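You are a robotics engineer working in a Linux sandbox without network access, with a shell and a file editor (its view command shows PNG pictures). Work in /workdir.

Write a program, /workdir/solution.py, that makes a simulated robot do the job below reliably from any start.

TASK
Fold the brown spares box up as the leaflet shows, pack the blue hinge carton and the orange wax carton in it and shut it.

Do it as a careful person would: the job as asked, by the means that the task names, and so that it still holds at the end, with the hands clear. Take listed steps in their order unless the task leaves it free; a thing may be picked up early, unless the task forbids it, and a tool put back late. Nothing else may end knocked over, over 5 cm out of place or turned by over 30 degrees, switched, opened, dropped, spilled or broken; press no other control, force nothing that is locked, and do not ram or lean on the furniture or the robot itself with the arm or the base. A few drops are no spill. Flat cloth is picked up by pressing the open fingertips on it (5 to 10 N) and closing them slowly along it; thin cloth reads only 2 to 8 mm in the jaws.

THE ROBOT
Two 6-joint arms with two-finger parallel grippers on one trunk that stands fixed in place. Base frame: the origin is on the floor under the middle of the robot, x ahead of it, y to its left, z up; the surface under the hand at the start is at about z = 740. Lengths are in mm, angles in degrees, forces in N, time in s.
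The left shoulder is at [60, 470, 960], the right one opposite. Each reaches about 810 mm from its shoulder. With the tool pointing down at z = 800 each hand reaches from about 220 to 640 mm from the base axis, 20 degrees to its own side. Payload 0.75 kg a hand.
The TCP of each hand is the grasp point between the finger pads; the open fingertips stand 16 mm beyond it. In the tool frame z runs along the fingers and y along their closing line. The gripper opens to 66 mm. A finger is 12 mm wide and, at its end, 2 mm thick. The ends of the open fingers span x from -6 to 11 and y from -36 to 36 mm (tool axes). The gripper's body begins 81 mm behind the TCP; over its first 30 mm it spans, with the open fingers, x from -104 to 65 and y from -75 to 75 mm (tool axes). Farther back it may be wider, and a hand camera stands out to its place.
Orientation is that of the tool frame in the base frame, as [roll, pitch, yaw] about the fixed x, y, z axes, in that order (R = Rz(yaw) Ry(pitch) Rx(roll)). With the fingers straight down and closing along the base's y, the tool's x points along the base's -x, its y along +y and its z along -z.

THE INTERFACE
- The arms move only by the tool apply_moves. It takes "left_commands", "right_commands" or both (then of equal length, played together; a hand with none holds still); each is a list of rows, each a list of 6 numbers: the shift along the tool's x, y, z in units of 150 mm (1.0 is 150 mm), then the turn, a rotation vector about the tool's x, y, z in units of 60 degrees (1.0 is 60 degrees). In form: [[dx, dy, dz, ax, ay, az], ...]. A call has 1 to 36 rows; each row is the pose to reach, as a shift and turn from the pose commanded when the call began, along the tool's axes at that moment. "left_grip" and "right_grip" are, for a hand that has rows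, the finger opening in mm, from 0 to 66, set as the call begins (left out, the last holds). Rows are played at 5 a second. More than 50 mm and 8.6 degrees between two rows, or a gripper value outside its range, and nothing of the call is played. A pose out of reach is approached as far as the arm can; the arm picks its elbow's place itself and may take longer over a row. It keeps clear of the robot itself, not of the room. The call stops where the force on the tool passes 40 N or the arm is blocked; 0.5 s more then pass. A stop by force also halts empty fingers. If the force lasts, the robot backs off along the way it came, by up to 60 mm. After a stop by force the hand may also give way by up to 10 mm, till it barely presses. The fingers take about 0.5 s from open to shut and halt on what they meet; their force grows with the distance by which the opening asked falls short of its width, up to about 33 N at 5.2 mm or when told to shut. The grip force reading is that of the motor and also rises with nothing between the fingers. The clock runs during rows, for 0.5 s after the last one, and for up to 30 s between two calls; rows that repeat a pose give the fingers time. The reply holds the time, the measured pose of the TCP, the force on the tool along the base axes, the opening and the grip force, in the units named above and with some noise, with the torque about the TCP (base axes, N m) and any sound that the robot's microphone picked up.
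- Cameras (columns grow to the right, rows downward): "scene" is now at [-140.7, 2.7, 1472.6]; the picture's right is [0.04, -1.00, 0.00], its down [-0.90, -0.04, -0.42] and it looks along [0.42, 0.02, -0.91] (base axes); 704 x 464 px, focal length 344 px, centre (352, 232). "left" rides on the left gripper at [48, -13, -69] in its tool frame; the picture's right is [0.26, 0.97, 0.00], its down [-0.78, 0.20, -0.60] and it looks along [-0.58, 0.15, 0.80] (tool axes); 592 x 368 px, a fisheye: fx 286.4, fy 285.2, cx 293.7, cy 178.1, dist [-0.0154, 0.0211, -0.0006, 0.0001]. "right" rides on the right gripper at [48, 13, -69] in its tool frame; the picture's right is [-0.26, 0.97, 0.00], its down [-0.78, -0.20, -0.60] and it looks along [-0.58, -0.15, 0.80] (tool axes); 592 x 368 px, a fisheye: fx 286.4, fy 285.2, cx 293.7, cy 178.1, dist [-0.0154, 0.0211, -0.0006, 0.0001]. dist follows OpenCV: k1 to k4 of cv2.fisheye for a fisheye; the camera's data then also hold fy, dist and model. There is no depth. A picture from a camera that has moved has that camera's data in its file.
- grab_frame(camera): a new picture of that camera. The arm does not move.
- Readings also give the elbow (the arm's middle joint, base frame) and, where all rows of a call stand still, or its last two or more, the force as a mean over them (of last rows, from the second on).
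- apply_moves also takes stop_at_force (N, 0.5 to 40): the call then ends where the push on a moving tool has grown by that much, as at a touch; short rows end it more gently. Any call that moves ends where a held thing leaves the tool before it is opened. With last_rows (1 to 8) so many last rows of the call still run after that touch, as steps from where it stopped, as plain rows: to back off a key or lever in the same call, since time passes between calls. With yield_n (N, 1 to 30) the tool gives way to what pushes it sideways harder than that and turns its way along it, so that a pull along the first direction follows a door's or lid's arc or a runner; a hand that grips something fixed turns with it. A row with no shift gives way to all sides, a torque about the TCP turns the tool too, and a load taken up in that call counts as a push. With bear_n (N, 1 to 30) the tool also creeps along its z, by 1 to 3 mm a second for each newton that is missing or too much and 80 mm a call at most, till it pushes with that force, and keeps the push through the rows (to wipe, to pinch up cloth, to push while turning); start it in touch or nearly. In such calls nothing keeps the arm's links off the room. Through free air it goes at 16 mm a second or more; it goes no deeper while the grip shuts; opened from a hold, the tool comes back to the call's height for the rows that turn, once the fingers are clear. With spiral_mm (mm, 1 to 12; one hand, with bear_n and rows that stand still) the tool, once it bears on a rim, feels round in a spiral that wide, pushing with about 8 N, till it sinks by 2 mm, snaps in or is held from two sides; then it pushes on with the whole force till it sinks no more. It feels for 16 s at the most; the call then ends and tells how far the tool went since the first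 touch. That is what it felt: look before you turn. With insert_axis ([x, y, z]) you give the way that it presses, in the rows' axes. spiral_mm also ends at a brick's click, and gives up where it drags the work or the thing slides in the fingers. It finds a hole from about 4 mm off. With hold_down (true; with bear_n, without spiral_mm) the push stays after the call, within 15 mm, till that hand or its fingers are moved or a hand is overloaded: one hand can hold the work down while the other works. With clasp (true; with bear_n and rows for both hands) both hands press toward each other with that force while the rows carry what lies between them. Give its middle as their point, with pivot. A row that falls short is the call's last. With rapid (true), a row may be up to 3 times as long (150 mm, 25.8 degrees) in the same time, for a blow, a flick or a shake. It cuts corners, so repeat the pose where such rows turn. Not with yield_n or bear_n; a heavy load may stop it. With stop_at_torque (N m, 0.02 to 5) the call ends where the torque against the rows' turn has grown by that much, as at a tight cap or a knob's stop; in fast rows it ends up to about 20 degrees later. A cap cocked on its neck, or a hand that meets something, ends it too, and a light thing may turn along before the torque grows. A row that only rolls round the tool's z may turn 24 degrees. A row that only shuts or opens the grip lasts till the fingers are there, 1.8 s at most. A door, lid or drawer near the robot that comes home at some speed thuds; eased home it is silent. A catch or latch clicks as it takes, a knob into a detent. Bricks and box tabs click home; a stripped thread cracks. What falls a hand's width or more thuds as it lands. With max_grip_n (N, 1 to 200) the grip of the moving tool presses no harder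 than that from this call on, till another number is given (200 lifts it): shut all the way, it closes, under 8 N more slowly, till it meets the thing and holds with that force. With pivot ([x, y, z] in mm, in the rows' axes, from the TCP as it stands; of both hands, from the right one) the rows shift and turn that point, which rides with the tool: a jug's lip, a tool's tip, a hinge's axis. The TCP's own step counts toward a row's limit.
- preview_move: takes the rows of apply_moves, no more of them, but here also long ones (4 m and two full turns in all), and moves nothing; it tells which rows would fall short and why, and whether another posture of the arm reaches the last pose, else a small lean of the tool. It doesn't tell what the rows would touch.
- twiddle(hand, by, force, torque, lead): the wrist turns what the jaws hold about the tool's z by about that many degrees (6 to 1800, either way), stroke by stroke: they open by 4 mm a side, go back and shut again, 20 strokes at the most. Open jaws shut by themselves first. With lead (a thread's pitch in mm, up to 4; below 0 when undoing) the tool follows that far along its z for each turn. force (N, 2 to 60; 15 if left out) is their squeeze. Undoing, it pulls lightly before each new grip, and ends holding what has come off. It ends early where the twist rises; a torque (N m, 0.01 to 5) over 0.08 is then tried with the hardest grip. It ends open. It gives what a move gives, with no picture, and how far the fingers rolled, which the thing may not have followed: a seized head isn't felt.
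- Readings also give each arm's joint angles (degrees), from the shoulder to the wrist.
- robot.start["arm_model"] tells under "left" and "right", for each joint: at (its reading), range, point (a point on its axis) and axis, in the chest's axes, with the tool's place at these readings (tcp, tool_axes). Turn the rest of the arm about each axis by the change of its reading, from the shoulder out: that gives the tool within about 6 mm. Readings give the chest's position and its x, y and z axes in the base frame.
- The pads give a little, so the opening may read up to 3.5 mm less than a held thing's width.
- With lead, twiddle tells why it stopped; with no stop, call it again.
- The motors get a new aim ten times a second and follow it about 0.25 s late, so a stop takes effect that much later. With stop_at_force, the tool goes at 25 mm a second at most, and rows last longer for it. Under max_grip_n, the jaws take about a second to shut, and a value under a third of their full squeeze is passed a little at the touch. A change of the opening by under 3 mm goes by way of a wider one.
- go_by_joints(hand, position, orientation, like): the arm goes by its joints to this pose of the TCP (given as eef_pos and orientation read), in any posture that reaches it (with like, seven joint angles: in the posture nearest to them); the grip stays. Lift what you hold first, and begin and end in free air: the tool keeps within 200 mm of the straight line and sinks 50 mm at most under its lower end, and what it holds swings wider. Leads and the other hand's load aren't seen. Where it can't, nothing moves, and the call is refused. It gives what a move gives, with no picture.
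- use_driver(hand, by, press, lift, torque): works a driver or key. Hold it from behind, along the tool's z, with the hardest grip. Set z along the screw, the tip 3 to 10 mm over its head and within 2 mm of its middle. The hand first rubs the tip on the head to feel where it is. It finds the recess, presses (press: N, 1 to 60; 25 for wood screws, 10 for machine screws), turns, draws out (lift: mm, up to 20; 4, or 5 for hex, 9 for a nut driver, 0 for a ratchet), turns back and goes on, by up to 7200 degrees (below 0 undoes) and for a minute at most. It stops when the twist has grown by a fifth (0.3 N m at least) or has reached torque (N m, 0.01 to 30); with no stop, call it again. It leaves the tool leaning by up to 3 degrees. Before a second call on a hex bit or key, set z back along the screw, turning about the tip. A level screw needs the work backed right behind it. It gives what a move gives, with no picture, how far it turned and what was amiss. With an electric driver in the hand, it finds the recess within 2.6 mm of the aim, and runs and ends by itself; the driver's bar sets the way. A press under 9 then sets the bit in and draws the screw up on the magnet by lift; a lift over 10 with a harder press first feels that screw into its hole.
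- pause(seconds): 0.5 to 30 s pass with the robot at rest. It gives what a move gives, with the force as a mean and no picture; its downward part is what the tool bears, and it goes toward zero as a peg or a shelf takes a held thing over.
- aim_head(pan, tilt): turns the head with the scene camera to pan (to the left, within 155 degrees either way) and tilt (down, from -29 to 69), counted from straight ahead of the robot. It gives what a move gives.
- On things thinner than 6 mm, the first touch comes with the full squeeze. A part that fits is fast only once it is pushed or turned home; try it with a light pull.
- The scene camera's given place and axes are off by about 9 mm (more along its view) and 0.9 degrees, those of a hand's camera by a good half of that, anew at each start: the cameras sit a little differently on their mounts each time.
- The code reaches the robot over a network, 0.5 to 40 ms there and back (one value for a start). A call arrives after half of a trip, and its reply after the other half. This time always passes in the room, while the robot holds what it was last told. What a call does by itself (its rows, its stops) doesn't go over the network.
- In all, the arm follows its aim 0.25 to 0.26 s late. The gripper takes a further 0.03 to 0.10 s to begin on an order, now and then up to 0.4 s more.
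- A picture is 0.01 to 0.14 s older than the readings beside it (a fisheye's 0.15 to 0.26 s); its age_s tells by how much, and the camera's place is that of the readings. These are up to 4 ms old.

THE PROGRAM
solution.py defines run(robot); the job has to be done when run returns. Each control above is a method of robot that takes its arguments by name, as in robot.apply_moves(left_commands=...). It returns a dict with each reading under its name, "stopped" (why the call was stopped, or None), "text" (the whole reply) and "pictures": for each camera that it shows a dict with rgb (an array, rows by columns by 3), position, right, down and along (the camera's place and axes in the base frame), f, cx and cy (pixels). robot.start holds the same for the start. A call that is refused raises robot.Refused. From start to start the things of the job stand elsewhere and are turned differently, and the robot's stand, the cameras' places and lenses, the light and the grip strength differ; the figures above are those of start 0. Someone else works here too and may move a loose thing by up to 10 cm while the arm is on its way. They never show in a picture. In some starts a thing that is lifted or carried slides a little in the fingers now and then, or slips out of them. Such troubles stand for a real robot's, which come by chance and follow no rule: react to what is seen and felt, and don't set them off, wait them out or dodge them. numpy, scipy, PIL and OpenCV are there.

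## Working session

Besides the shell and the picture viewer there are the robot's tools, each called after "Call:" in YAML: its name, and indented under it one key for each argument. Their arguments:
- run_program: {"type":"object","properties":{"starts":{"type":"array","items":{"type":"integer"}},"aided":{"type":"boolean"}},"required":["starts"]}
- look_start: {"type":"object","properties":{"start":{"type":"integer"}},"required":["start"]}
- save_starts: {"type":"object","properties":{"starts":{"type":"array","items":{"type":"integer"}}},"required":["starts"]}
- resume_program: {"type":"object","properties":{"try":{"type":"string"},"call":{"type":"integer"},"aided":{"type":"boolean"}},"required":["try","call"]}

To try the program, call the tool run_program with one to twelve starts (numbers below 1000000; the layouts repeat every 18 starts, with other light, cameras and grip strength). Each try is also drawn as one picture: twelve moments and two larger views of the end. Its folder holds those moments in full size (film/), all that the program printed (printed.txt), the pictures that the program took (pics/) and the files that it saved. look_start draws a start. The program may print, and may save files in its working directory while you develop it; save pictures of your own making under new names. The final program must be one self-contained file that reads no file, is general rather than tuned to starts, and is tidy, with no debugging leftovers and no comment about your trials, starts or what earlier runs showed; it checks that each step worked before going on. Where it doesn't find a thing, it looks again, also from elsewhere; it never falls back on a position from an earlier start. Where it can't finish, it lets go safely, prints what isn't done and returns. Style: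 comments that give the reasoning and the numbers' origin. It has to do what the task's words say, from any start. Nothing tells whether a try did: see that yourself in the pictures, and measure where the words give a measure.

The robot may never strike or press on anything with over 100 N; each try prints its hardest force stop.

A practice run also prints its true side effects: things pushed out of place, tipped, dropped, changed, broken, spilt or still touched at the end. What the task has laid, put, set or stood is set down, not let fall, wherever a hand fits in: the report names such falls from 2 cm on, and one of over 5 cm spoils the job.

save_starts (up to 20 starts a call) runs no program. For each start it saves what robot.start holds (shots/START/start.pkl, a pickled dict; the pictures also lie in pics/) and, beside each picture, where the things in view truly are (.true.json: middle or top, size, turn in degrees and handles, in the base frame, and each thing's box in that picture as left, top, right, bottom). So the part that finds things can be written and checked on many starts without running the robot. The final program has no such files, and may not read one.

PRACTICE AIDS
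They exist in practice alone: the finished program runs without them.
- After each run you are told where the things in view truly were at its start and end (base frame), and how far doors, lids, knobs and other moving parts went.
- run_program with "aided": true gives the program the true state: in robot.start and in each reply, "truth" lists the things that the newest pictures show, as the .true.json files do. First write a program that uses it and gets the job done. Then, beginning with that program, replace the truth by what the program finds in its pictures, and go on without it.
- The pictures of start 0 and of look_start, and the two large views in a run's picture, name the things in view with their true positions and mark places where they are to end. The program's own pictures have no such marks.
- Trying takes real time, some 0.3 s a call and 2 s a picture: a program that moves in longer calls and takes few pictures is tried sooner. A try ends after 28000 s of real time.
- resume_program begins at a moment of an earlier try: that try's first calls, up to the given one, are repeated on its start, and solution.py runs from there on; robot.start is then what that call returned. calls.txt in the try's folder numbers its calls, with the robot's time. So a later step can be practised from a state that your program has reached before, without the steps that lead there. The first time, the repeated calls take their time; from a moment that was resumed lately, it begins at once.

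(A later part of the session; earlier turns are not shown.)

```bash
cd /workdir && cat src/b_box.py src/d_motion.py
```

```text
# ----------------------------------------------------------------------------- the box
# Box frame: origin on the table under the middle of the box floor, u (= x) toward the lid,
# v (= y) to the left. A panel is its parent and its outline on the flat blank, as measured in
# the hand cameras' pictures; the line from the last corner to the first is its crease.
# A box state is a dict of x, y, yaw and each panel's fold angle (0 flat, 90 as in the shut box).

CARD = 3.0                          # thickness of the board


def mirrored(half):
    return half + [(u, -v) for u, v in half[::-1]]


def blank_panels():
    panels = {'floor': (None, mirrored([(-66.5, 108.3), (66.5, 108.3)])),
              'front': ('floor', mirrored([(-66.5, 105), (-129, 105)])),
              'back': ('floor', mirrored([(66.5, 105), (129.4, 105)])),
              'lid': ('back', mirrored([(129.4, 97.2), (259.3, 97.2)])),
              'flap': ('lid', mirrored([(259.3, 93.7), (292, 93.7), (309, 87), (316.5, 70)]))}
    ear = [(69.3, 105), (70, 164), (74, 168), (111, 168), (124, 143), (127, 105)]
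    wing = [(130.5, 97.2), (135, 111), (148, 126.5), (168, 142), (190, 151.7), (234, 151.7), (252, 97.2)]
    for side, s in SIDE.items():
        for name, parent, outline in (
                ('front ear', 'front', [(-1.6 - u, v) for u, v in ear]),
                ('back ear', 'back', ear),
                ('outer', 'floor', [(-68, 108.3), (-68, 171.3), (66.5, 171.3), (66.5, 108.3)]),
                ('top', f'{side} outer', [(-64.7, 171.3), (-64.7, 178.1), (63, 178.1), (63, 171.3)]),
                ('inner', f'{side} top', [(-64.7, 178.1), (-61.7, 239.7), (60, 239.7), (63, 178.1)]),
                ('wing', 'lid', wing)):
            panels[f'{side} {name}'] = parent, [(u, v * s) for u, v in outline]
    return {name: (parent, np.array([(u, v, CARD / 2) for u, v in outline]))
            for name, (parent, outline) in panels.items()}


PANELS = blank_panels()
NAMES = list(PANELS)


def outward_normals(outline):
    """Normals in the card's plane; number i belongs to the edge from corner i - 1 to corner i."""
    normals = unit(np.cross(outline - np.roll(outline, 1, 0), UP))
    return normals * np.sign(((outline - outline.mean(0)) * normals).sum(1))[:, None]


NORMALS = {name: outward_normals(outline) for name, (_, outline) in PANELS.items()}
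FOLD_AXES = {name: np.cross(UP, normals[0]) for name, normals in NORMALS.items()}


def box_frame(box):
    return vec(box['x'], box['y'], TABLE), rot(UP, box['yaw'])


def panel_poses(folds, floor=(np.zeros(3), np.eye(3))):
    """For each panel the pose that takes a point of the flat blank to its folded place."""
    poses = {'floor': floor}
    for name in NAMES[1:]:
        parent, outline = PANELS[name]
        R = turn(FOLD_AXES[name] * folds.get(name, 0))
        poses[name] = compose(poses[parent], (outline[0] - R @ outline[0], R))
    return poses


def on_panel(folds, name, u, v, inward=0):
    """Box-frame place of the blank's point (u, v), inward mm off the middle of the board."""
    p, R = panel_poses(folds)[name]
    return p + R @ vec(u, v, CARD / 2 + inward)


def depth_in(name, points):
    """How far points of the flat blank lie inside a panel's (convex) outline."""
    return ((PANELS[name][1] * NORMALS[name]).sum(1) - points @ NORMALS[name].T).min(-1)


CUT, CREASE, GAP = range(3)


def blank_marks():
    """Points about 10 mm apart on all that shows as a line: panel, place, normal, sort, and whether
    a slit, slot, tab or second crease right beside it blurs it while it lies flat."""
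    marks = []
    for number, (name, (parent, outline)) in enumerate(PANELS.items()):
        for i, normal in enumerate(NORMALS[name]):
            count = int(np.linalg.norm(outline[i] - outline[i - 1]) / 10)
            for point in np.linspace(outline[i - 1], outline[i], count + 2)[1:-1]:
                joined, slit = (any(depth_in(other, point + gap * normal) > 0 for other in NAMES) for gap in (1, 8))
                by_tab = 14 < abs(point[0]) < 54
                if i == 0 and parent:
                    marks.append((number, point, normal, CREASE, by_tab or abs(point[1]) > 170))
                elif not joined:
                    marks.append((number, point, normal, CUT, by_tab or slit))
                    if 'ear' in name and abs(point[0]) < 73:        # the slit beside the outer wall
                        marks.append((number, point + 1.5 * normal, normal, GAP, False))
    # The four slots for the inner walls' tabs.
    marks += [(0, vec(k * u, s * 101.9, CARD / 2), Y, GAP, False)
              for u in (26, 31, 37, 42) for k in (1, -1) for s in (1, -1)]
    return [np.array(column) for column in zip(*marks)]


MARK_PANEL, MARK_PLACE, MARK_NORMAL, MARK_SORT, MARK_BLURRED = blank_marks()
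MARK_TANGENT = np.cross(UP, MARK_NORMAL)


class Shape:
    """A box state laid out in the base frame."""

    def __init__(self, box):
        poses = panel_poses(box, box_frame(box)).values()
        self.shifts, self.turns = (np.array(part) for part in zip(*poses))
        self.folds = np.array([box.get(name, 0) for name in NAMES])

    def directions(self, marks, local):
        return np.einsum('nij,nj->ni', self.turns[MARK_PANEL[marks]], local)

    def points(self, marks, local):
        return self.directions(marks, local) + self.shifts[MARK_PANEL[marks]]

    def hides(self, eye, points):
        """Whether a panel lies between the eye and each point, more than 7 mm in front of it."""
        hidden = np.zeros(len(points), bool)
        for name, shift, R in zip(NAMES, self.shifts, self.turns):
            local = (points - shift) @ R
            ray = (eye - shift) @ R - local
            t = (CARD / 2 - local[:, 2]) / (ray[:, 2] + 1e-9)
            hidden |= ((t < 1) & (t * np.linalg.norm(ray, axis=1) > 7) & (np.abs(local[:, 2] - CARD / 2) > 2)
                       & (depth_in(name, local + t[:, None] * ray) > -2))
        return hidden


# ----------------------------------------------------------------------------- moving the arms

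TIP = vec(2, 0, 16)                 # middle between the fingertips, in the tool frame
OPEN, FULL = 66, 200                # widest opening; the max_grip_n that lifts the limit
# The joints are soft. From their readings against their commands: stiffness in N m per degree,
# sag in degrees per N m of the arm's weight, and the lag by friction in degrees.
STIFFNESS = vec(1.3, 4.2, 4, 0.95, 1, 0.25)
SAG = vec(0, 0.132, 0.118, 0.75, 0.4, 0)
LAG, LAG_PER_LOAD = vec(0.16, 0, 0.4, 0.2, 0.22, 0.15), vec(0, 0.1, 0, 0, 0, 0)
# Likely size of an arm's reading errors: joint zeros, place of the arm, seat of its camera.
ERROR_SPREAD = vec(2, 0.7, 0.7, 4, 2, 2, 3, 3, 1, 4, 4, 5, 0.4, 0.4, 0.4)


def to(place=None, axes=None, push=(0, 0, 0)):
    """A waypoint in the box frame: fingertip place, tool axes (None keeps either) and force in N."""
    return place, axes, vec(*push)


def pointing(azimuth, dip, roll=0):
    """Tool axes for fingers that point along azimuth and dip below level; at roll 0 the camera is below."""
    return rot(UP, azimuth) @ rot(Y, dip) @ TOOL_AXES @ rot(UP, roll)


class Arm:
    """One arm: where it truly is, and what to command so that it gets where it should."""

    def __init__(self, hand, start):
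        self.hand, self.tip, self.errors, self.holding = hand, TIP, np.zeros(15), None
        self.read(start)
        self.mount = relative(self.stated, stated_pose(start['pictures'][hand]))
        self.settle()

    def read(self, reply):
        self.stated = (vec(*reply[self.hand + '_eef_pos']),
                       Rotation.from_euler('xyz', reply[self.hand + '_orientation'], degrees=True).as_matrix())
        self.opening = reply[self.hand + '_grip_width']
        # Pose and joint angles are rounded separately, so their mean is finer than either.
        self.q = np.delete(vec(*reply[self.hand + '_joint angles']), 2)
        if self.q[2] > 20:
            self.q += np.clip(joints_for(self.hand, self.stated, self.q) - self.q, -0.15, 0.15) / 2

    def settle(self):
        """Take the present pose as the goal, without any push."""
        self.command, self.aimed, self.goal = self.stated, self.q, self.true_pose(self.q)
        self.push, self.heading = np.zeros(3), np.zeros(6)

    def true_pose(self, q, errors=None):
        errors = self.errors if errors is None else errors
        p, R = tool_pose(self.hand, q + errors[:6])
        return p + errors[6:9], R

    def camera_pose(self, q, errors):
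        return nudged(compose(self.true_pose(q, errors), self.mount), errors[9:])

    def readings_for(self, pose, near=None):
        return joints_for(self.hand, (pose[0] - self.errors[6:9], pose[1]), near) - self.errors[:6]

    def aim(self, pose, push):
        """The pose to command so that, despite sag and friction, the tool gets there and pushes so."""
        q = self.readings_for(pose, self.aimed)
        self.heading = np.clip(self.heading + (q - self.aimed) / 0.12, -1, 1)
        self.aimed, self.goal, self.push = q, pose, push
        (p, R), axes, points = chain(self.hand, q)
        weight = weight_torques(self.hand, q)
        torques = np.cross(axes, (p + R @ self.tip - points) / 1000) @ push
        lead = self.heading * (LAG + LAG_PER_LOAD * np.abs(weight)) - SAG * weight + torques / STIFFNESS
        return tool_pose(self.hand, q + lead)


class Rig:
    """Both arms and the cameras, worked in the frame of the box."""

    def __init__(self, robot):
        self.robot = robot
        self.arms = {hand: Arm(hand, robot.start) for hand in SIDE}
        self.box = {'x': 0, 'y': 0, 'yaw': 0}
        self.scene_error = np.zeros(6)
        self.clicks = 0

    def call(self, control, **arguments):
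        reply = getattr(self.robot, control)(**arguments)
        for arm in self.arms.values():
            arm.read(reply)
        self.clicks += str(reply.get('heard')).count('click')
        return reply

    def by_joints(self, hand, command, like):
        self.arms[hand].command = command
        return self.call('go_by_joints', hand=hand, position=command[0].tolist(), like=np.insert(like, 2, 0).tolist(),
                         orientation=Rotation.from_matrix(command[1]).as_euler('xyz', degrees=True).tolist())

    def in_base(self, hand, place, axes):
        return compose(box_frame(self.box), (place - axes @ self.arms[hand].tip, axes))

    def where(self, hand, measured=False):
        """The fingertip's goal, or its measured pose, in the box frame."""
        arm = self.arms[hand]
        p, R = relative(box_frame(self.box), arm.true_pose(arm.q) if measured else arm.goal)
        return p + R @ arm.tip, R

    def path(self, hand, ways, step=30):
        """Straight lines through the waypoints, as base-frame poses and pushes for one row each."""
        yaw = rot(UP, self.box['yaw'])
        pose, push, path = self.where(hand), self.arms[hand].push, []
        for place, axes, new_push in ways:
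            new_pose = pose[0] if place is None else place, pose[1] if axes is None else axes
            for t in np.linspace(0, 1, steps_needed(pose, new_pose, step, 6.5) + 1)[1:]:
                path.append((self.in_base(hand, *between(pose, new_pose, t)), push + (yaw @ new_push - push) * t))
            pose, push = new_pose, yaw @ new_push
        return path

    def play(self, paths, **options):
        """Run one path for each given hand, all in step."""
        rows = [{hand: arm.command for hand, arm in self.arms.items()}]
        for i in range(max(map(len, paths.values()))):
            last = rows[-1]
            new = {**last, **{hand: self.arms[hand].aim(*path[min(i, len(path) - 1)]) for hand, path in paths.items()}}
            count = max(steps_needed(last[hand], new[hand], 49, 8.4) for hand in paths)    # the limits of a row
            rows += [{hand: between(last[hand], new[hand], t) for hand in SIDE} for t in np.linspace(0, 1, count + 1)[1:]]
        del rows[0]
        interruptions = 0
        while rows:
            batch, commands = rows[:24], {}
            for hand in paths:
                changes = [relative(self.arms[hand].command, row[hand]) for row in batch]
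                commands[hand + '_commands'] = [np.r_[p / 150, turn_vector(R) / 60].tolist() for p, R in changes]
            reply = self.call('apply_moves', **commands, **options)
            stopped = reply['stopped'] or next((key for key in reply if 'out of reach' in key), None)
            if not stopped:
                for hand in paths:
                    self.arms[hand].command = batch[-1][hand]
                del rows[:len(batch)]
            elif 'held thing' in stopped and interruptions < 4:
                # Card that folds away from the jaws counts as a lost load. Any stop makes both
                # arms give up their commands, so they get them anew before the rest is played.
                interruptions += 1
                del rows[:(int(stopped.split()[3]) if 'in row' in stopped else len(batch)) - 1]
                for hand in sorted(SIDE, key=lambda hand: hand in paths):
                    self.by_joints(hand, rows[0][hand], self.arms[hand].q)
            else:
                raise Trouble(stopped)

    def move(self, hand, *ways, grip=None, squeeze=FULL, step=30):
        """Move the fingertip through waypoints, step mm a row; the jaws go to grip as it starts."""
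        options = {} if grip is None else {hand + '_grip': float(grip), 'max_grip_n': squeeze}
        self.play({hand: self.path(hand, ways or [to()], step)}, **options)

    def lift(self, hand, height, **options):
        self.move(hand, to(self.where(hand)[0] + height * UP), **options)

    def travel(self, hand, place, axes, grip=None):
        """Go through free air by the joints, which keeps the wrist within its ranges."""
        arm, pose = self.arms[hand], self.in_base(hand, place, axes)
        start, end = arm.aimed, arm.readings_for(pose)
        if start[4] * end[4] < 0 or min(abs(start[4]), abs(end[4])) < 15:
            # Rows cannot lead the wrist through its straight posture.
            arm.aimed = end - np.sign(end - start)
            stopped = self.by_joints(hand, arm.aim(pose, np.zeros(3)), end)['stopped']
            if stopped:
                raise Trouble(stopped)
            start = end
        count = int(np.abs((end - start) * vec(2, 2, 1.5, 1, 1, 0.8)).max() / 6) + 1
        path = [(arm.true_pose(q), np.zeros(3)) for q in np.linspace(start, end, count + 1)[1:]]
        self.play({hand: path}, **({} if grip is None else {hand + '_grip': float(grip)}))

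    def can_reach(self, hand, place, axes):
        """Whether a pose is within reach and the joints' ranges, and clear of the chest plate."""
        pose = self.in_base(hand, place, axes)
        if not 150 < np.linalg.norm(pose[0] - HAND * pose[1][:, 2] - shoulder(hand)) < 588:
            return False
        q = self.arms[hand].readings_for(pose)
        # Corners of the finger rail and of the bracket behind it; the plate ends at x = 176, z = 850.
        corners = [(x, y, -80) for x in (-30, 30) for y in (-76, 76)] + [(-118, y, -99) for y in (-21, 21)]
        corners = pose[0] + np.array(corners) @ pose[1].T
        return (q[1] < 67 and q[4] < 122 and max(abs(q[3]), abs(q[5])) < 170
                and not ((corners[:, 0] < 182) & (corners[:, 2] < 850)).any())

    def view(self, camera):
        picture = self.robot.grab_frame(camera=camera)['pictures'][camera]
        spheres = np.vstack([arm_spheres(hand, arm.q + arm.errors[:6], arm.opening) + vec(*arm.errors[6:9], 0)
                             for hand, arm in self.arms.items()])
        if camera == 'scene':
            return View(picture, nudged(stated_pose(picture), self.scene_error), spheres)
        arm = self.arms[camera]
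        return View(picture, arm.camera_pose(arm.q, arm.errors), spheres)

    def views(self, *cameras):
        # Pictures are up to 0.26 s old, so the arms first get time to come to rest.
        self.call('pause', seconds=0.5)
        return [self.view(camera) for camera in cameras]
```

```bash
cd /workdir && cat src/c_vision.py src/z_run.py
```

```text
# ----------------------------------------------------------------------------- finding the box

COLOUR_STEP, DARK_LINE, ANY_EDGE = range(3)
DIRECTIONS = 24                     # edge directions told apart, 15 degrees each


def line_maps(rgb):
    """How much each pixel looks like each kind of line, for each direction of its normal.

    Board and wooden table are about equally bright, but the table is yellower. That tint,
    log G - 0.6 log R - 0.4 log B, does not change in shadow. It steps by about 0.03 at a cut
    edge; a crease is about 6 % darker than the board; faces at an angle differ by 12 % or more.
    These typical values give 1 in the maps."""
    logs = np.log(rgb.astype(np.float32) + 5)
    light, tint = logs.mean(-1), logs @ np.float32([-0.6, 1, -0.4])
    maps = np.empty((3, DIRECTIONS) + light.shape, np.float32)
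    y, x = np.mgrid[-9:10, -9:10]
    for k in range(DIRECTIONS // 2):
        angle = 360 * k / DIRECTIONS
        across, along = (x * cos(angle) + y * sin(angle)) / 1.15, (y * cos(angle) - x * sin(angle)) / 3.5
        bell = np.exp(-(across ** 2 + along ** 2) / 2)
        step, ridge = across * bell, (across ** 2 - np.average(across ** 2, weights=bell)) * bell
        step, ridge = (2 * kernel / np.abs(kernel).sum() for kernel in (step, ridge))
        tint_step = cv2.filter2D(tint, -1, step) / 0.03
        light_step = np.abs(cv2.filter2D(light, -1, step)) / 0.12
        dark = cv2.filter2D(light, -1, ridge) / 0.04 - light_step
        both_ways = slice(k, None, DIRECTIONS // 2)
        maps[COLOUR_STEP, both_ways] = tint_step, -tint_step
        maps[DARK_LINE, both_ways] = dark
        maps[ANY_EDGE, both_ways] = np.maximum(np.hypot(light_step, tint_step), dark / 2)
    return maps


def stated_pose(picture):
    axes = np.array([picture['right'], picture['down'], picture['along']]).T
    return vec(*picture['position']), Rotation.from_matrix(axes).as_matrix()


class View:
    """A picture, the best known pose of its camera, and spheres that cover the arms in it."""

    def __init__(self, picture, pose, spheres):
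        self.picture, self.pose = picture, pose
        # The spheres are kept in the camera's frame, where its own hand stays put.
        spheres = spheres[np.linalg.norm(spheres[:, :3] - pose[0], axis=1) > spheres[:, 3]]
        self.middles, self.radii = (spheres[:, :3] - pose[0]) @ pose[1], spheres[:, 3]
        self.fisheye = picture.get('model') == 'fisheye'
        # Halved, a hand camera's pixel covers about 2 mm of the box, as the scene camera's does.
        self.scale = 0.5 if self.fisheye else 1
        self.rgb = cv2.resize(np.ascontiguousarray(picture['rgb']), None, fx=self.scale, fy=self.scale,
                              interpolation=cv2.INTER_AREA)
        self.size = vec(*self.rgb.shape[1::-1])
        self.maps, self.lenient = line_maps(self.rgb), {}

    def pixels(self, points, pose=None):
        eye, R = pose or self.pose
        local, lens = (points - eye) @ R, self.picture
        if self.fisheye:
            radius = np.hypot(local[..., :1], local[..., 1:2]) + 1e-9
            angle = np.arctan2(radius, local[..., 2:])
            flat = local[..., :2] / radius * angle * np.polyval([*lens['dist'][::-1], 1], angle ** 2)
        else:
            flat = local[..., :2] / local[..., 2:]
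        return (flat * (lens['f'], lens.get('fy', lens['f'])) + (lens['cx'], lens['cy'])) * self.scale - 0.5

    def open_to(self, points, pose=None):
        """Whether points are well inside the picture and not behind the robot."""
        eye, R = pose or self.pose
        off_centre = np.abs(self.pixels(points, pose) - self.size / 2)
        inside = (off_centre < self.size / 2 - 8).all(1) & (np.linalg.norm(off_centre, axis=1) < self.size[0] / 2)
        rays, reach = unit(points - eye), np.linalg.norm(points - eye, axis=1)
        along = rays @ R @ self.middles.T
        miss = (self.middles ** 2).sum(1) - along ** 2
        behind_arm = ((miss < self.radii ** 2) & (along > 0) & (along < reach[:, None] + 10)).any(1)
        # The chest plate reaches to x = 170 and up to z = 840.
        height_at_plate = eye[2] + (170 - eye[0]) * rays[:, 2] / (rays[:, 0] + 1e-9)
        behind_chest = (points[:, 0] < 185) | ((eye[0] < 170) & (height_at_plate < 855))
        return inside & ~behind_arm & ~behind_chest

    def expected(self, shape, pose=None):
        """The marks that should show: their numbers, their places on the blank, their kinds of
        line, and +1 or -1 as their panel shows its inner or its outer face."""
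        eye = (pose or self.pose)[0]
        every = np.arange(len(MARK_PANEL))
        cut, crease, gap = (MARK_SORT == sort for sort in (CUT, CREASE, GAP))
        sight = np.einsum('nij,ni->nj', shape.turns[MARK_PANEL], eye - shape.points(every, MARK_PLACE))
        sense, outside = np.sign(sight[:, 2]), (sight * MARK_NORMAL).sum(1)
        fold = np.clip(shape.folds[MARK_PANEL], -100, 100) * crease
        # A cut edge shows its far corner against the background where its cut face is in sight,
        # else its near one. A crease shows its inner corner if both inner faces are in sight.
        inner = (sense > 0) & (sight[:, 2] * cos(fold) - outside * sin(fold) > 0)
        face = np.select([cut, gap, inner], [-sense * np.sign(outside), 0.7, 1], -1) * CARD / 2
        local = MARK_PLACE + face[:, None] * (UP - MARK_NORMAL * (sin(fold / 2) / cos(fold / 2))[:, None])
        points = shape.points(every, local)
        lying = (points[:, 2] < TABLE + 5) & (shape.turns[MARK_PANEL, 2, 2] > cos(10))
        kind = np.select([~cut & (np.abs(fold) < 10), lying], [DARK_LINE, COLOUR_STEP], ANY_EDGE)
        # Far or foreshortened marks are thinned out to about one in 3 pixels.
        spacing = np.linalg.norm(self.pixels(shape.points(every, local + 10 * MARK_TANGENT), pose)
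                                 - self.pixels(points, pose), axis=1)
        distinct = np.where(gap, lying & (spacing > 5), every * 0.618 % 1 < spacing / 3) & ~(lying & MARK_BLURRED)
        seen = distinct & self.open_to(points, pose) & ~shape.hides(eye, points)
        return every[seen], local[seen], kind[seen], sense[seen]

    def lines(self, shape, marks, local, sense, pose=None):
        """Pixel and outward normal in the picture of each mark."""
        points = shape.points(marks, local)
        pixels = self.pixels(points, pose)
        along = unit(self.pixels(points + shape.directions(marks, MARK_TANGENT[marks]), pose) - pixels)
        return pixels, along[:, ::-1] * (-1, 1) * sense[:, None]

    def match(self, shape, span, pose=None):
        """For each expected mark the strongest fitting line within span pixels across it."""
        marks, local, kind, sense = self.expected(shape, pose)
        pixels, normals = self.lines(shape, marks, local, sense, pose)
        offsets = np.arange(-span - 1.5, span + 1.6, 0.25)
        probes = pixels[:, None] + offsets[:, None] * normals[:, None]
        layer = (kind * DIRECTIONS + direction_numbers(normals))[:, None] + 0 * offsets
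        profiles = map_coordinates(self.maps.reshape(-1, *self.rgb.shape[:2]),
                                   [layer, probes[..., 1], probes[..., 0]], order=1)
        # A parabola through the values a pixel to either side places the peak between pixels.
        best, rows = profiles[:, 4:-4].argmax(1) + 4, np.arange(len(marks))
        before, peak, after = (profiles[rows, best + k] for k in (-4, 0, 4))
        shift = offsets[best] + (after - before) / (4 * peak - 2 * before - 2 * after + 1e-9)
        found = (peak > 0.35) & (peak > before) & (peak > after) & (np.abs(shift) < span)
        return marks[found], local[found], sense[found], (pixels + shift[:, None] * normals)[found], len(marks)

    def misfit(self, shape, matched, pose=None):
        marks, local, sense, found, _ = matched
        pixels, normals = self.lines(shape, marks, local, sense, pose)
        return ((found - pixels) * normals).sum(1)

    def agreement(self, box, pose=None):
        """How many marks have their line within a pixel, and how many should show."""
        matched = self.match(Shape(box), 3, pose)
        return int((np.abs(self.misfit(Shape(box), matched, pose)) < 1).sum()), matched[-1]

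    def lenient_maps(self, slack):
        """Line maps that forgive slack pixels; capped, and zero on average over any clutter."""
        if slack not in self.lenient:
            disc = cv2.getStructuringElement(cv2.MORPH_ELLIPSE, (2 * slack + 1,) * 2)
            maps = [cv2.dilate(np.clip(m, 0, 1.2), disc) for m in self.maps.reshape(-1, *self.rgb.shape[:2])]
            self.lenient = {slack: np.reshape([m - cv2.blur(m, (25, 25)) for m in maps], self.maps.shape)}
        return self.lenient[slack]

    def scores(self, box, slack, shifts=np.zeros((1, 3)), panels=NAMES):
        """How well the picture supports these panels at each shift; a mark on nothing costs 0.1."""
        shape = Shape(box)
        expected = self.expected(shape)
        wanted = np.isin(NAMES, panels)[MARK_PANEL[expected[0]]]
        marks, local, kind, sense = (part[wanted] for part in expected)
        direction = direction_numbers(self.lines(shape, marks, local, sense)[1])
        pixels = self.pixels(shape.points(marks, local) + shifts[:, None])
        column, row = np.clip(pixels + 0.5, 0, self.size - 1).astype(int).transpose(2, 0, 1)
        return (self.lenient_maps(slack)[kind, direction, row, column] - 0.1).sum(1)


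def direction_numbers(normals):
    return np.rint(np.arctan2(normals[:, 1], normals[:, 0]) / (2 * np.pi) * DIRECTIONS).astype(int) % DIRECTIONS


def search_place(views, box, reach, swing, panels=NAMES):
    """Try the box all over a square on the table and a range of yaws, coarsely and then finely."""
    for reach, swing, step, slack in ((reach, swing, 8, 2), (9, 3, 3, 1)):
        grid = np.arange(-(reach // step), reach // step + 1) * step
        shifts = np.array([vec(x, y, 0) for x in grid for y in grid])
        # At the blank's rim, 230 mm out, a yaw step of step / 4 degrees is as long as a grid step.
        yaws = box['yaw'] + np.linspace(-swing, swing, 2 * int(np.ceil(4 * swing / step)) + 1)
        scores = np.array([sum(view.scores({**box, 'yaw': yaw}, slack, shifts, panels) for view in views)
                           for yaw in yaws])
        i, j = np.unravel_index(scores.argmax(), scores.shape)
        box = {**box, 'x': box['x'] + shifts[j, 0], 'y': box['y'] + shifts[j, 1], 'yaw': yaws[i]}
    return box


def search_fold(views, box, name):
    """Try one fold at all angles; each 10 degrees from the expected one needs one more mark's support."""
    expected = box.get(name, 0)
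    angles = np.arange(-12, 125, 1.5 if name in ('back', 'lid') else 3)
    scores = [sum(view.scores({**box, name: angle}, 1)[0] for view in views) for angle in angles]
    return {**box, name: angles[np.argmax(scores - np.abs(angles - expected) / 20)]}


def adjust(views, build, spread, spans, start=None):
    """Least-squares fit of numbers x, a priori 0 +- spread, to the lines in the views.

    build(x) gives the box state and each view's camera pose. Lines are matched anew for each
    span; the Cauchy loss keeps shadows and wood grain from pulling."""
    x = np.zeros(len(spread)) if start is None else start
    for span in spans:
        box, poses = build(x)
        matches = [view.match(Shape(box), span, pose) for view, pose in zip(views, poses)]

        def residuals(x):
            box, poses = build(x)
            shape = Shape(box)
            return np.concatenate([view.misfit(shape, matched, pose) for view, matched, pose
                                   in zip(views, matches, poses)] + [0.5 * x / spread])

        x = least_squares(residuals, x, loss='cauchy', f_scale=span / 4, x_scale=spread, max_nfev=12).x
    return x


def camera_on_box(view, box, pose):
    """The camera pose near the given one at which the picture fits the box best."""
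    change = adjust([view], lambda x: (box, [nudged(pose, x)]), vec(15, 15, 15, 3, 3, 3), (7, 4, 3, 2))
    return nudged(pose, change)


def track(views, box, unsure, reach, swing):
    """The box state that fits the views, given the expected one, and the share of marks that agree."""
    sure = []
    for name, (parent, _) in PANELS.items():
        if parent is None or parent in sure and name not in unsure:
            sure.append(name)
    box = search_place(views, box, reach, swing, sure)
    for name in unsure:
        box = search_fold(views, box, name)
    keys = ['x', 'y', 'yaw'] + [name for name in NAMES if name in box]

    def build(x):
        return {key: box[key] + change for key, change in zip(keys, x)}, [view.pose for view in views]

    box = build(adjust(views, build, np.full(len(keys), 3.), (4, 2.5, 2)))[0]
    agreeing, showing = np.sum([view.agreement(box) for view in views], 0)
    return box, agreeing / max(showing, 60)


# ----------------------------------------------------------------------------- finding the cartons

# Each carton's hand, its size, and the weights on log R, G, B that tell it from wood and board,
# with about half of its difference from them as the threshold.
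CARTONS = {'blue hinge carton': ('left', vec(100, 52, 19), (-1, 0, 1), 0.56),
           'orange wax carton': ('right', vec(90, 45, 18), (1, -1, 0), 0.27)}
CELL = 2.0                          # mm per cell of the top view


def find_carton(view, name, box, base=TABLE):
    """The carton's x, y and yaw if it lies flat at height base, and how well its outline fits (0 to 1).

    The picture is redrawn as a top view of the plane of the carton's top. There the carton
    covers its top face and its foot as seen through that plane."""
    _, size, weights, threshold = CARTONS[name]
    corner, top, eye = vec(170, -660), base + size[2], view.pose[0]
    cells = np.stack(np.meshgrid(np.arange(280), np.arange(660)), -1)
    points = np.dstack([corner + cells * CELL, np.full(cells.shape[:2], top)])
    colour = np.log(view.rgb + np.float32(5)) @ np.float32(weights)
    colour = cv2.remap(colour, view.pixels(points).astype(np.float32), None, cv2.INTER_LINEAR)
    sparse = points[::2, ::2].reshape(-1, 3)
    visible = (view.open_to(sparse) & ~Shape(box).hides(eye, sparse)).reshape(330, 140).repeat(2, 0).repeat(2, 1)
    near_box = visible & (np.linalg.norm(points - box_frame(box)[0], axis=-1) < 350)
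    if not near_box.any():
        return None, 0
    mask = (visible & (colour > np.median(colour[near_box]) + threshold)).astype(np.uint8)
    mask = cv2.morphologyEx(mask, cv2.MORPH_CLOSE, np.ones((5, 5)))       # joins it up over the white print
    face = np.array([(1, 1), (1, -1), (-1, -1), (-1, 1)]) * size[:2] / 2

    def filled(outline):
        hull = cv2.convexHull(np.rint(outline * 16).astype(np.int32))
        return (cv2.fillConvexPoly(np.zeros_like(mask), hull, 1, shift=4) > 0) & visible

    def mismatch(place, blob):
        upper = place[:2] + face @ rot(UP, place[2])[:2, :2].T
        lower = upper + (eye[:2] - upper) * size[2] / (eye[2] - base)
        model = filled((np.vstack([upper, lower]) - corner) / CELL)
        return 1 - np.count_nonzero(model & blob) / np.count_nonzero(model | blob)

    best = None, 0
    for contour in cv2.findContours(mask, cv2.RETR_EXTERNAL, cv2.CHAIN_APPROX_SIMPLE)[0]:
        blob = filled(contour[:, 0])
        if 0.55 < np.count_nonzero(blob) * CELL ** 2 / (size[0] * size[1]) < 2.5:
            start = min((vec(*points[blob].mean(0)[:2], yaw) for yaw in range(0, 180, 10)),
                        key=lambda place: mismatch(place, blob))
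            fit = minimize(mismatch, start, args=(blob,), method='Nelder-Mead',
                           options={'initial_simplex': start + 8 * np.eye(4, 3), 'xatol': 0.3, 'fatol': 0.01})
            if 1 - fit.fun > best[1]:
                best = dict(zip(('x', 'y', 'yaw'), fit.x)), 1 - fit.fun
    return best


def run(robot):
    job = Job(robot)
    steps = job.steps()
    for i, (what, step) in enumerate(steps):
        if not job.attempt(what, step):
            print('Not done:', '; '.join(what for what, _ in steps[i:]))
            return
    print('The box is folded up, packed and shut.')
```

```bash
cd /workdir && sed -n 1,370p src/e_job.py
```

```text
# ----------------------------------------------------------------------------- the job

# Where the box is put for each stage (x, y, yaw). Each place lets both hands reach their work,
# keeps them off the chest plate and keeps the lid short of the leaflet that stands behind it.
PLACE_FOR_BACK, PLACE_FOR_FRONT = vec(315, 25, 20), vec(348, 20, 14)
PLACE_FOR_SIDES, PLACE_FOR_LID = vec(425, 0, 0), vec(365, 0, 0)
# Where each hand's carton waits: just outside the 250 mm circle that the blank's sides sweep.
PARKING = {'left': {'x': 290, 'y': 345, 'yaw': 90}, 'right': {'x': 290, 'y': -290, 'yaw': 90}}
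WALL = {'front': -1, 'back': 1}
# Calibration views, for the right hand: aim point (u, v) on the blank, distance of the fingertips,
# azimuth off the line from the shoulder, dip and roll. They vary every joint as the work does.
CALIBRATION_VIEWS = [(40, -70, 200, 0, 80, 0), (0, -130, 110, 0, 88, 120), (80, -20, 170, 50, 50, 150),
                     (120, -40, 190, 50, 38, 10), (60, 30, 130, 20, 62, -40), (130, -110, 130, 0, 88, -130),
                     (110, -80, 170, -50, 55, -60), (20, -150, 120, -20, 80, 30)]


def place_of(thing):
    return vec(thing['x'], thing['y'], thing['yaw'])


def placed(box, place):
    return {**box, 'x': place[0], 'y': place[1], 'yaw': place[2]}


class Job(Rig):

    # ------------------------------------------------------------------------- looking

    def look(self, *hands, unsure=None):
        """Fit the box to new pictures; unsure gives the folds that have changed, with their likely angles.

        Returns how far the box lies from where it was thought to be."""
        unsure = unsure or {}
        expected = self.box = {**self.box, **unsure}
        for cameras in (hands, SIDE):
            views = self.views('scene', *cameras)
            box, share = track(views, expected, list(unsure), 24, 6)
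            if share < 0.6:                                     # someone may have moved it by 10 cm
                box, share = max((box, share), track(views, expected, list(unsure), 136, 40), key=lambda fit: fit[1])
            if share > 0.35:
                self.box = box
                return np.abs((place_of(box) - place_of(expected)) * (1, 1, 3)).max()
        raise Trouble('the box is not to be seen')

    def hover(self, hand, place, axes, grip, unsure=None):
        """Stop short of the work and look from there, until the box is where the hand was aimed."""
        for _ in range(4):
            self.travel(hand, place, axes, grip)
            if self.look(hand, unsure=unsure) < 15:
                return
        raise Trouble('the box keeps moving')

    def require(self, name, angle):
        if self.box[name] < angle:
            raise Trouble(f'the {name} fold stands at only {self.box[name]:.0f} degrees')

    def stand_by(self, hand):
        """Beside the box, out of the scene camera's view of it, with the hand's camera on it."""
        s = SIDE[hand]
        self.let_go(hand)
        self.arms[hand].tip = TIP
        self.travel(hand, *relative(box_frame(self.box), (vec(350, 290 * s, TABLE + 190), pointing(-75 * s, 62))), OPEN)

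    def find_blank(self):
        """Find the flat blank with the scene camera, turning the head if need be."""
        for pan in (0, 25, -25):
            self.call('aim_head', pan=pan, tilt=55)
            view, = self.views('scene')
            box = search_place([view], {'x': 350, 'y': 0, 'yaw': 0}, 240, 60)
            agreeing, showing = view.agreement(box, camera_on_box(view, box, view.pose))
            if agreeing > max(0.5 * showing, 60):
                self.box = box
                return view
        raise Trouble('the flat blank is not to be seen')

    def calibration_views(self, hand):
        s, views = SIDE[hand], []
        origin = relative(box_frame(self.box), (shoulder(hand), np.eye(3)))[0]
        for u, v, distance, azimuth, dip, roll in CALIBRATION_VIEWS:
            target = vec(u, -s * v, 0)
            outward = unit((target - origin) * (1, 1, 0))
            axes = pointing(np.degrees(np.arctan2(outward[1], outward[0])) - s * azimuth, dip, -s * roll)
            for inward in (0, 30, -30, 60, -60, 90, 120, 160):
                place = target - distance * axes[:, 2] - inward * outward
                if self.can_reach(hand, place, axes):
                    self.travel(hand, place, axes)
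                    views.append((hand, *self.views(hand), self.arms[hand].q))
                    break
        self.stand_by(hand)
        return views

    def survey(self):
        """Find the blank, and use it as a target to calibrate both arms and all three cameras."""
        for hand in SIDE:
            self.stand_by(hand)
        self.find_blank()
        before = place_of(self.box)
        shots = self.calibration_views('left') + self.calibration_views('right')
        scene = self.find_blank()
        if np.abs(place_of(self.box) - before).max() > 5:
            raise Trouble('the blank was moved during calibration')
        self.calibrate(shots, scene)

    def calibrate(self, shots, scene):
        rough, views = self.box, [view for _, view, _ in shots]
        spread = np.r_[20, 20, 2, ERROR_SPREAD, ERROR_SPREAD]

        def errors(x):
            return {'left': x[3:18], 'right': x[18:]}

        def build(x):
            return (placed(rough, place_of(rough) + x[:3]),
                    [self.arms[hand].camera_pose(q, errors(x)[hand]) for hand, _, q in shots])

        def pose_misfit(x, found):
            box, poses = build(x)
            gaps = [relative(relative(box_frame(box), poses[i]), pose) for i, pose in found.items()]
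            return np.concatenate([np.r_[p / 3, turn_vector(R)] for p, R in gaps] + [x / spread])

        # At first the stated camera poses are too far off to match lines by. So each picture is
        # searched on its own, and the arms are fitted to the poses of those that fit well.
        x = np.zeros(len(spread))
        for reach, swing in ((64, 8), (24, 4)):
            box, poses = build(x)
            found = {}
            for i, view in enumerate(views):
                view.pose = poses[i]
                seen = search_place([view], box, reach, swing)
                pose = camera_on_box(view, seen, view.pose)
                agreeing, showing = view.agreement(seen, pose)
                if agreeing > max(0.68 * showing, 30):
                    found[i] = relative(box_frame(seen), pose)
            x = least_squares(pose_misfit, x, args=(found,), loss='soft_l1', x_scale=spread, max_nfev=20).x
        x = adjust(views, build, spread, (4, 2.5, 2), x)
        box, poses = build(x)
        shares = [np.divide(*np.add(view.agreement(box, pose), (0, 1))) for view, pose in zip(views, poses)]
        for hand in SIDE:
            if sum(share > 0.6 for share, shot in zip(shares, shots) if shot[0] == hand) < 5:
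                raise Trouble(f'the pictures of the {hand} hand do not fit together')
        for hand, arm in self.arms.items():
            arm.errors = errors(x)[hand]
            arm.goal = arm.true_pose(arm.aimed)
        stated = stated_pose(scene.picture)
        p, R = relative(stated, compose(box_frame(box), relative(box_frame(rough), scene.pose)))
        self.scene_error = adjust([scene], lambda y: (box, [nudged(stated, y)]), vec(9, 9, 14, 1, 1, 1),
                                  (6, 3, 2, 2), np.r_[p, turn_vector(R)])
        self.box = box

    # ------------------------------------------------------------------------- holding the box

    def upright(self, hand, place, closing, lean=0):
        """Axes for fingers that point down, leaning away from the shoulder, and close along closing;
        of the two ways round, the one that turns the wrist less."""
        frame = box_frame(self.box)
        azimuth = np.degrees(np.arctan2(closing[0], -closing[1]))
        if pointing(azimuth, 0)[:, 2] @ (place - frame[1].T @ (shoulder(hand) - frame[0])) < 0:
            azimuth += 180
        return pointing(azimuth, 90 - lean)

    def press(self, hand, u, v, force, height=70):
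        """Pin the blank to the table with shut fingers that slant in from the hand's own side."""
        arm, place = self.arms[hand], vec(u, v, CARD)
        if arm.holding != ('press', u, v):
            self.let_go(hand)
            arm.tip = vec(7.5, 0, 16)
            self.travel(hand, place + height * UP, pointing(-103 * SIDE[hand], 51), 0)
        ways = [] if arm.holding else [to(place + 12 * UP), to(place + 4 * UP), to(place)]
        self.move(hand, *ways, to(push=-force * UP))
        arm.holding = 'press', u, v

    def clamp_front(self, hand, v, destination=None):
        """Hold the box by its front wall, v mm to the hand's side, after sliding it to a destination."""
        arm, s = self.arms[hand], SIDE[hand]
        if arm.holding == ('clamp', v):
            return
        self.stand_by(OTHER[hand])
        self.let_go(hand)
        arm.tip, place, axes = TIP, vec(-66.5, v * s, 24), pointing(-90 * s, 75, 180)
        self.hover(hand, place + 75 * UP, axes, 44)
        self.move(hand, to(place, axes))
        self.move(hand, grip=0)
        if not 0.8 < arm.opening < 6:
            raise Trouble('the front wall is not in the jaws')
        if np.abs((destination - place_of(self.box)) * (1, 1, 3)).max() > 12:
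            self.drag(hand, place + UP, axes, destination)
        self.move(hand, to(push=-8 * UP))
        arm.holding = 'clamp', v

    def drag(self, hand, place, axes, *destinations):
        """Slide the box, held at the given pose, through places on the table."""
        ways, last = [], place_of(self.box)
        for destination in destinations:
            count = int(np.abs((destination - last) * (1, 1, 4)).max() / 18) + 1
            ways += [to(*relative(box_frame(self.box), compose(box_frame(placed({}, stop)), (place, axes))))
                     for stop in np.linspace(last, destination, count + 1)[1:]]
            last = destination
        self.move(hand, *ways)
        self.box = placed(self.box, last)

    def let_go(self, hand):
        arm = self.arms[hand]
        if not arm.holding:
            return
        place = self.where(hand)[0]
        if arm.holding[0] == 'clamp':
            self.move(hand)
            self.move(hand, to(), to(), to(), to(place + 75 * UP), grip=30)
        else:
            self.move(hand, to(), to(place + 9 * UP), to(place + 70 * UP))
        arm.holding = None

    def back_off(self):
        """After trouble: stop pushing, open the jaws and draw both hands out the way they came in."""
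        self.call('pause', seconds=0.5)
        for hand, arm in sorted(self.arms.items(), key=lambda item: bool(item[1].holding)):
            arm.tip, arm.holding = TIP, None
            arm.settle()
            self.by_joints(hand, arm.aim(arm.goal, arm.push), arm.q)
            self.move(hand, grip=min(OPEN, arm.opening + 16))
            place, axes = self.where(hand)
            if axes[2, 2] < -sin(45):
                self.lift(hand, np.clip(130 - place[2], 20, 130))
            elif abs(place[1]) < 200:
                self.move(hand, to(place - 80 * axes[:, 2] + 10 * UP))
            self.stand_by(hand)

    # ------------------------------------------------------------------------- front and back wall

    def crank(self, hand, name, u, crease, length, axes):
        """Give a flat end panel a first bend, so that a finger can get at it.

        Nothing gets under board that lies on the table. So the jaws span the panel: one tip pins
        its crease, the other presses on its cut edge, and the hand rocks 30 degrees about the
        first. The edge comes up by friction, and the panel keeps about a third of that angle."""
        arm, s = self.arms[hand], SIDE[hand]
        place, down = vec(u, s * (crease + length + 4 - 66.3), CARD), -14 * UP
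        inner, low_edge = -np.sign(s * axes[1, 1]), 7.5 if axes[2, 0] < 0 else -3.3
        # Rocked 2.6 degrees outward, the outer tip stands on the table as the inner one meets the board.
        arm.tip, landing = vec(low_edge, 33.3 * inner, 16), rot(X, -2.6 * s) @ axes
        self.hover(hand, place + 70 * UP, landing, OPEN)
        self.move(hand, to(place + 12 * UP, landing), to(place + 4 * UP), to(place), to(push=down))
        arm.tip = vec(low_edge, 31 * inner, 16)
        self.move(hand, *[to(place, push=down)] * 4, grip=52, squeeze=12)
        self.move(hand, to(place, rot(X, 30 * s) @ axes, down))
        held = arm.opening > 56.5                   # a tip that slips off the edge closes to about 54
        arm.tip = vec(low_edge, 33.3 * inner, 16)
        self.move(hand, *[to(place, push=-4 * UP)] * 2, to(place + 4 * UP, rot(X, 15 * s) @ axes),
                  to(place + 50 * UP, axes), grip=OPEN)
        self.box[name] = 10 if held else 0
        if not held:
            raise Trouble(f'the finger slipped off the {name} panel')

    def ear_axes(self, hand, wall):
        return self.upright(hand, vec(90 * WALL[wall], 105 * SIDE[hand], 0), Y, 15 if wall == 'back' else -8)

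    def take_ear(self, hand, wall, *destinations):
        """Crank an ear up, grip it from edge to edge (56 mm) and slide the blank by it."""
        arm, s, k, ear = self.arms[hand], SIDE[hand], WALL[wall], f'{hand} {wall} ear'
        if self.box.get(ear, 0) < 7:
            self.crank(hand, ear, 88 * k, 105, 63, self.ear_axes(hand, wall))
        # The tips stay just above the neighbouring flat panel, and the raised ear is between them.
        arm.tip, place = TIP, vec(96.7 * k, 136 * s, 5.3)
        axes = self.upright(hand, place, X)
        self.hover(hand, place + 70 * UP, axes, OPEN, {ear: self.box[ear]})
        self.move(hand, to(place + 10 * UP, axes), to(place))
        self.move(hand, grip=44)
        if not 51 < arm.opening < 60:
            raise Trouble(f'the {ear} is not in the jaws')
        self.drag(hand, place + 2 * UP, axes, *destinations)
        return place, axes

    def fetch_blank(self):
        """Where the right hand cannot reach its back ear, the left hand first brings the blank over."""
        self.arms['right'].tip = TIP
        if not self.can_reach('right', vec(97, -120, 5), pointing(0, 90)):
            self.take_ear('left', 'back', vec(*PLACE_FOR_BACK[:2], self.box['yaw']), PLACE_FOR_BACK - (0, 0, 8))
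            self.move('left', grip=OPEN)
            self.lift('left', 60)
            self.stand_by('left')
            self.look()

    def start_wall(self, wall):
        """Bend a long wall by its ear, as far as the hand can tilt; it then stands off the table at about 20 degrees."""
        hand, k = 'right', WALL[wall]
        if self.box.get(wall, 0) > 13:
            return
        self.let_go('left')
        # The blank is drawn in before it is turned, so that its lid does not sweep far back.
        route = [vec(*PLACE_FOR_BACK[:2], self.box['yaw']), PLACE_FOR_BACK] if wall == 'back' else [PLACE_FOR_FRONT]
        place, axes = self.take_ear(hand, wall, *route)
        crease, peak = vec(66.5 * k, place[1], CARD / 2), 56 if wall == 'back' else 50

        def at(angle):
            # The ear is held a little raised, so that the inner tip clears the side wall beside it.
            R = rot(Y, -k * angle)
            return to(crease + R @ (place - crease + (0, 2, 7)), R @ rot(X, -6) @ axes)

        self.press('left', 12, 65, 17)
        self.move(hand, at(0), *map(at, arc(0, peak)), *[at(peak)] * 8, *map(at, arc(peak, 22)))
        self.move(hand, grip=OPEN)
        place, axes = self.where(hand)
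        self.move(hand, to(place - 10 * axes[:, 2]), to(place - 80 * axes[:, 2]))
        self.look(hand, unsure={wall: 21, f'{hand} {wall} ear': 12})
        self.require(wall, 13)

    def fold_front(self):
        """Hook a finger under the front wall and push it over. A crease keeps only about 60 % of
        the angle at which it is held for some seconds, so an upright wall takes 160 degrees."""
        hand, arm, v = 'right', self.arms['right'], -42

        def at(angle, force=1):
            if angle <= 90:             # the wall's edge slides up the slanted finger
                height = np.interp(angle, [22, 55, 90], [6, 38, 49])
                return to(vec(-68 - 62.5 * cos(angle), v, height), push=vec(4, 0, 2 * cos(angle)) * force)
            radius = np.interp(angle, [90, 130], [48, 55])
            return to(on_panel({'front': angle}, 'front', -66.5 - radius, v, -CARD / 2),
                      push=vec(sin(angle), 0, cos(angle)) * 5 * force)

        self.press('left', 12, 65, 14)
        start = self.box['front']
        if start < 35:
            # Left bent, the cranked ear would prop the wall on the side panel past 90 degrees.
            arm.tip, place = TIP, vec(-92, -150, CARD)
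            self.travel(hand, place + 60 * UP, pointing(90, 75), 0)
            self.move(hand, to(place + 10 * UP), *[to(place, push=-7 * UP)] * 9)
            self.lift(hand, 60, grip=OPEN)
        arm.tip, place = vec(2, 33.3, 16), at(start)[0] - X * np.interp(start, [22, 60], [2, 15])
        self.travel(hand, place + 64 * UP, pointing(90, 58), OPEN)
        self.move(hand, to(place))
        for begin, end in ((start, 90), (90, 130), (130, 160)):
            self.move(hand, *map(at, arc(begin, end, 10)))
        self.call('pause', seconds=15)
        self.move(hand, *[at(angle, 0) for angle in arc(160, 90, 20)], to(vec(-100, v, 40)), to(vec(-100, v - 30, 90)))
        self.let_go('left')
        self.move(hand, to(vec(60, -250, 130)))
        self.look(hand, unsure={'front': 90, 'right front ear': 0})
        self.require('front', 75)

    def fold_back(self):
        """Clamp the lid's right wing and swing back wall and lid over, past the front wall."""
        hand, arm, helper = 'right', self.arms['right'], self.arms['left']

        def at(angle, v=120, force=0):
            # The wing's own fold and a slant of the hand keep the gripper's body off the table.
            wing, slant = np.interp(angle, [22, 150], [20, -16]), np.interp(angle, [22, 90, 150], [22, -10, -20])
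            return to(on_panel({'back': angle, 'right wing': wing}, 'right wing', 208, -v),
                      rot(Y, 90 - angle) @ rot(UP, -wing) @ rot(X, slant) @ pointing(90, 0, 180),
                      force * vec(-2 * sin(angle), 0, -np.interp(angle, [22, 90], [0, 3])))

        def on_wall(angle):
            return on_panel({'back': angle}, 'back', 131, 50, -CARD / 2)

        self.press('left', 15, 200, 17, 50)
        arm.tip, start = TIP, max(self.box['back'], 32)
        if start < 45:
            axes = rot(Y, 85) @ rot(UP, -24) @ rot(X, 22) @ pointing(90, 0, 180)
            self.travel(hand, vec(185, -200, 90), axes, OPEN)
            self.move(hand, to(vec(185, -185, 56)), to(vec(196, -120, 56)))
        else:
            self.travel(hand, *at(start, 200)[:2], OPEN)
        self.move(hand, at(start))
        self.move(hand, grip=0, squeeze=15)
        if arm.opening < 0.8:
            raise Trouble('the wing is not in the jaws')
        for begin, end in ((start, 90), (90, 130), (130, 149)):
            self.move(hand, *[at(angle, force=1) for angle in arc(begin, end, 10)])
        self.move(hand, to(push=(1, 0, -5)))
        # From here on the lid's crease would give instead, so the left hand presses the wall itself.
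        self.let_go('left')
        helper.tip = TIP
```

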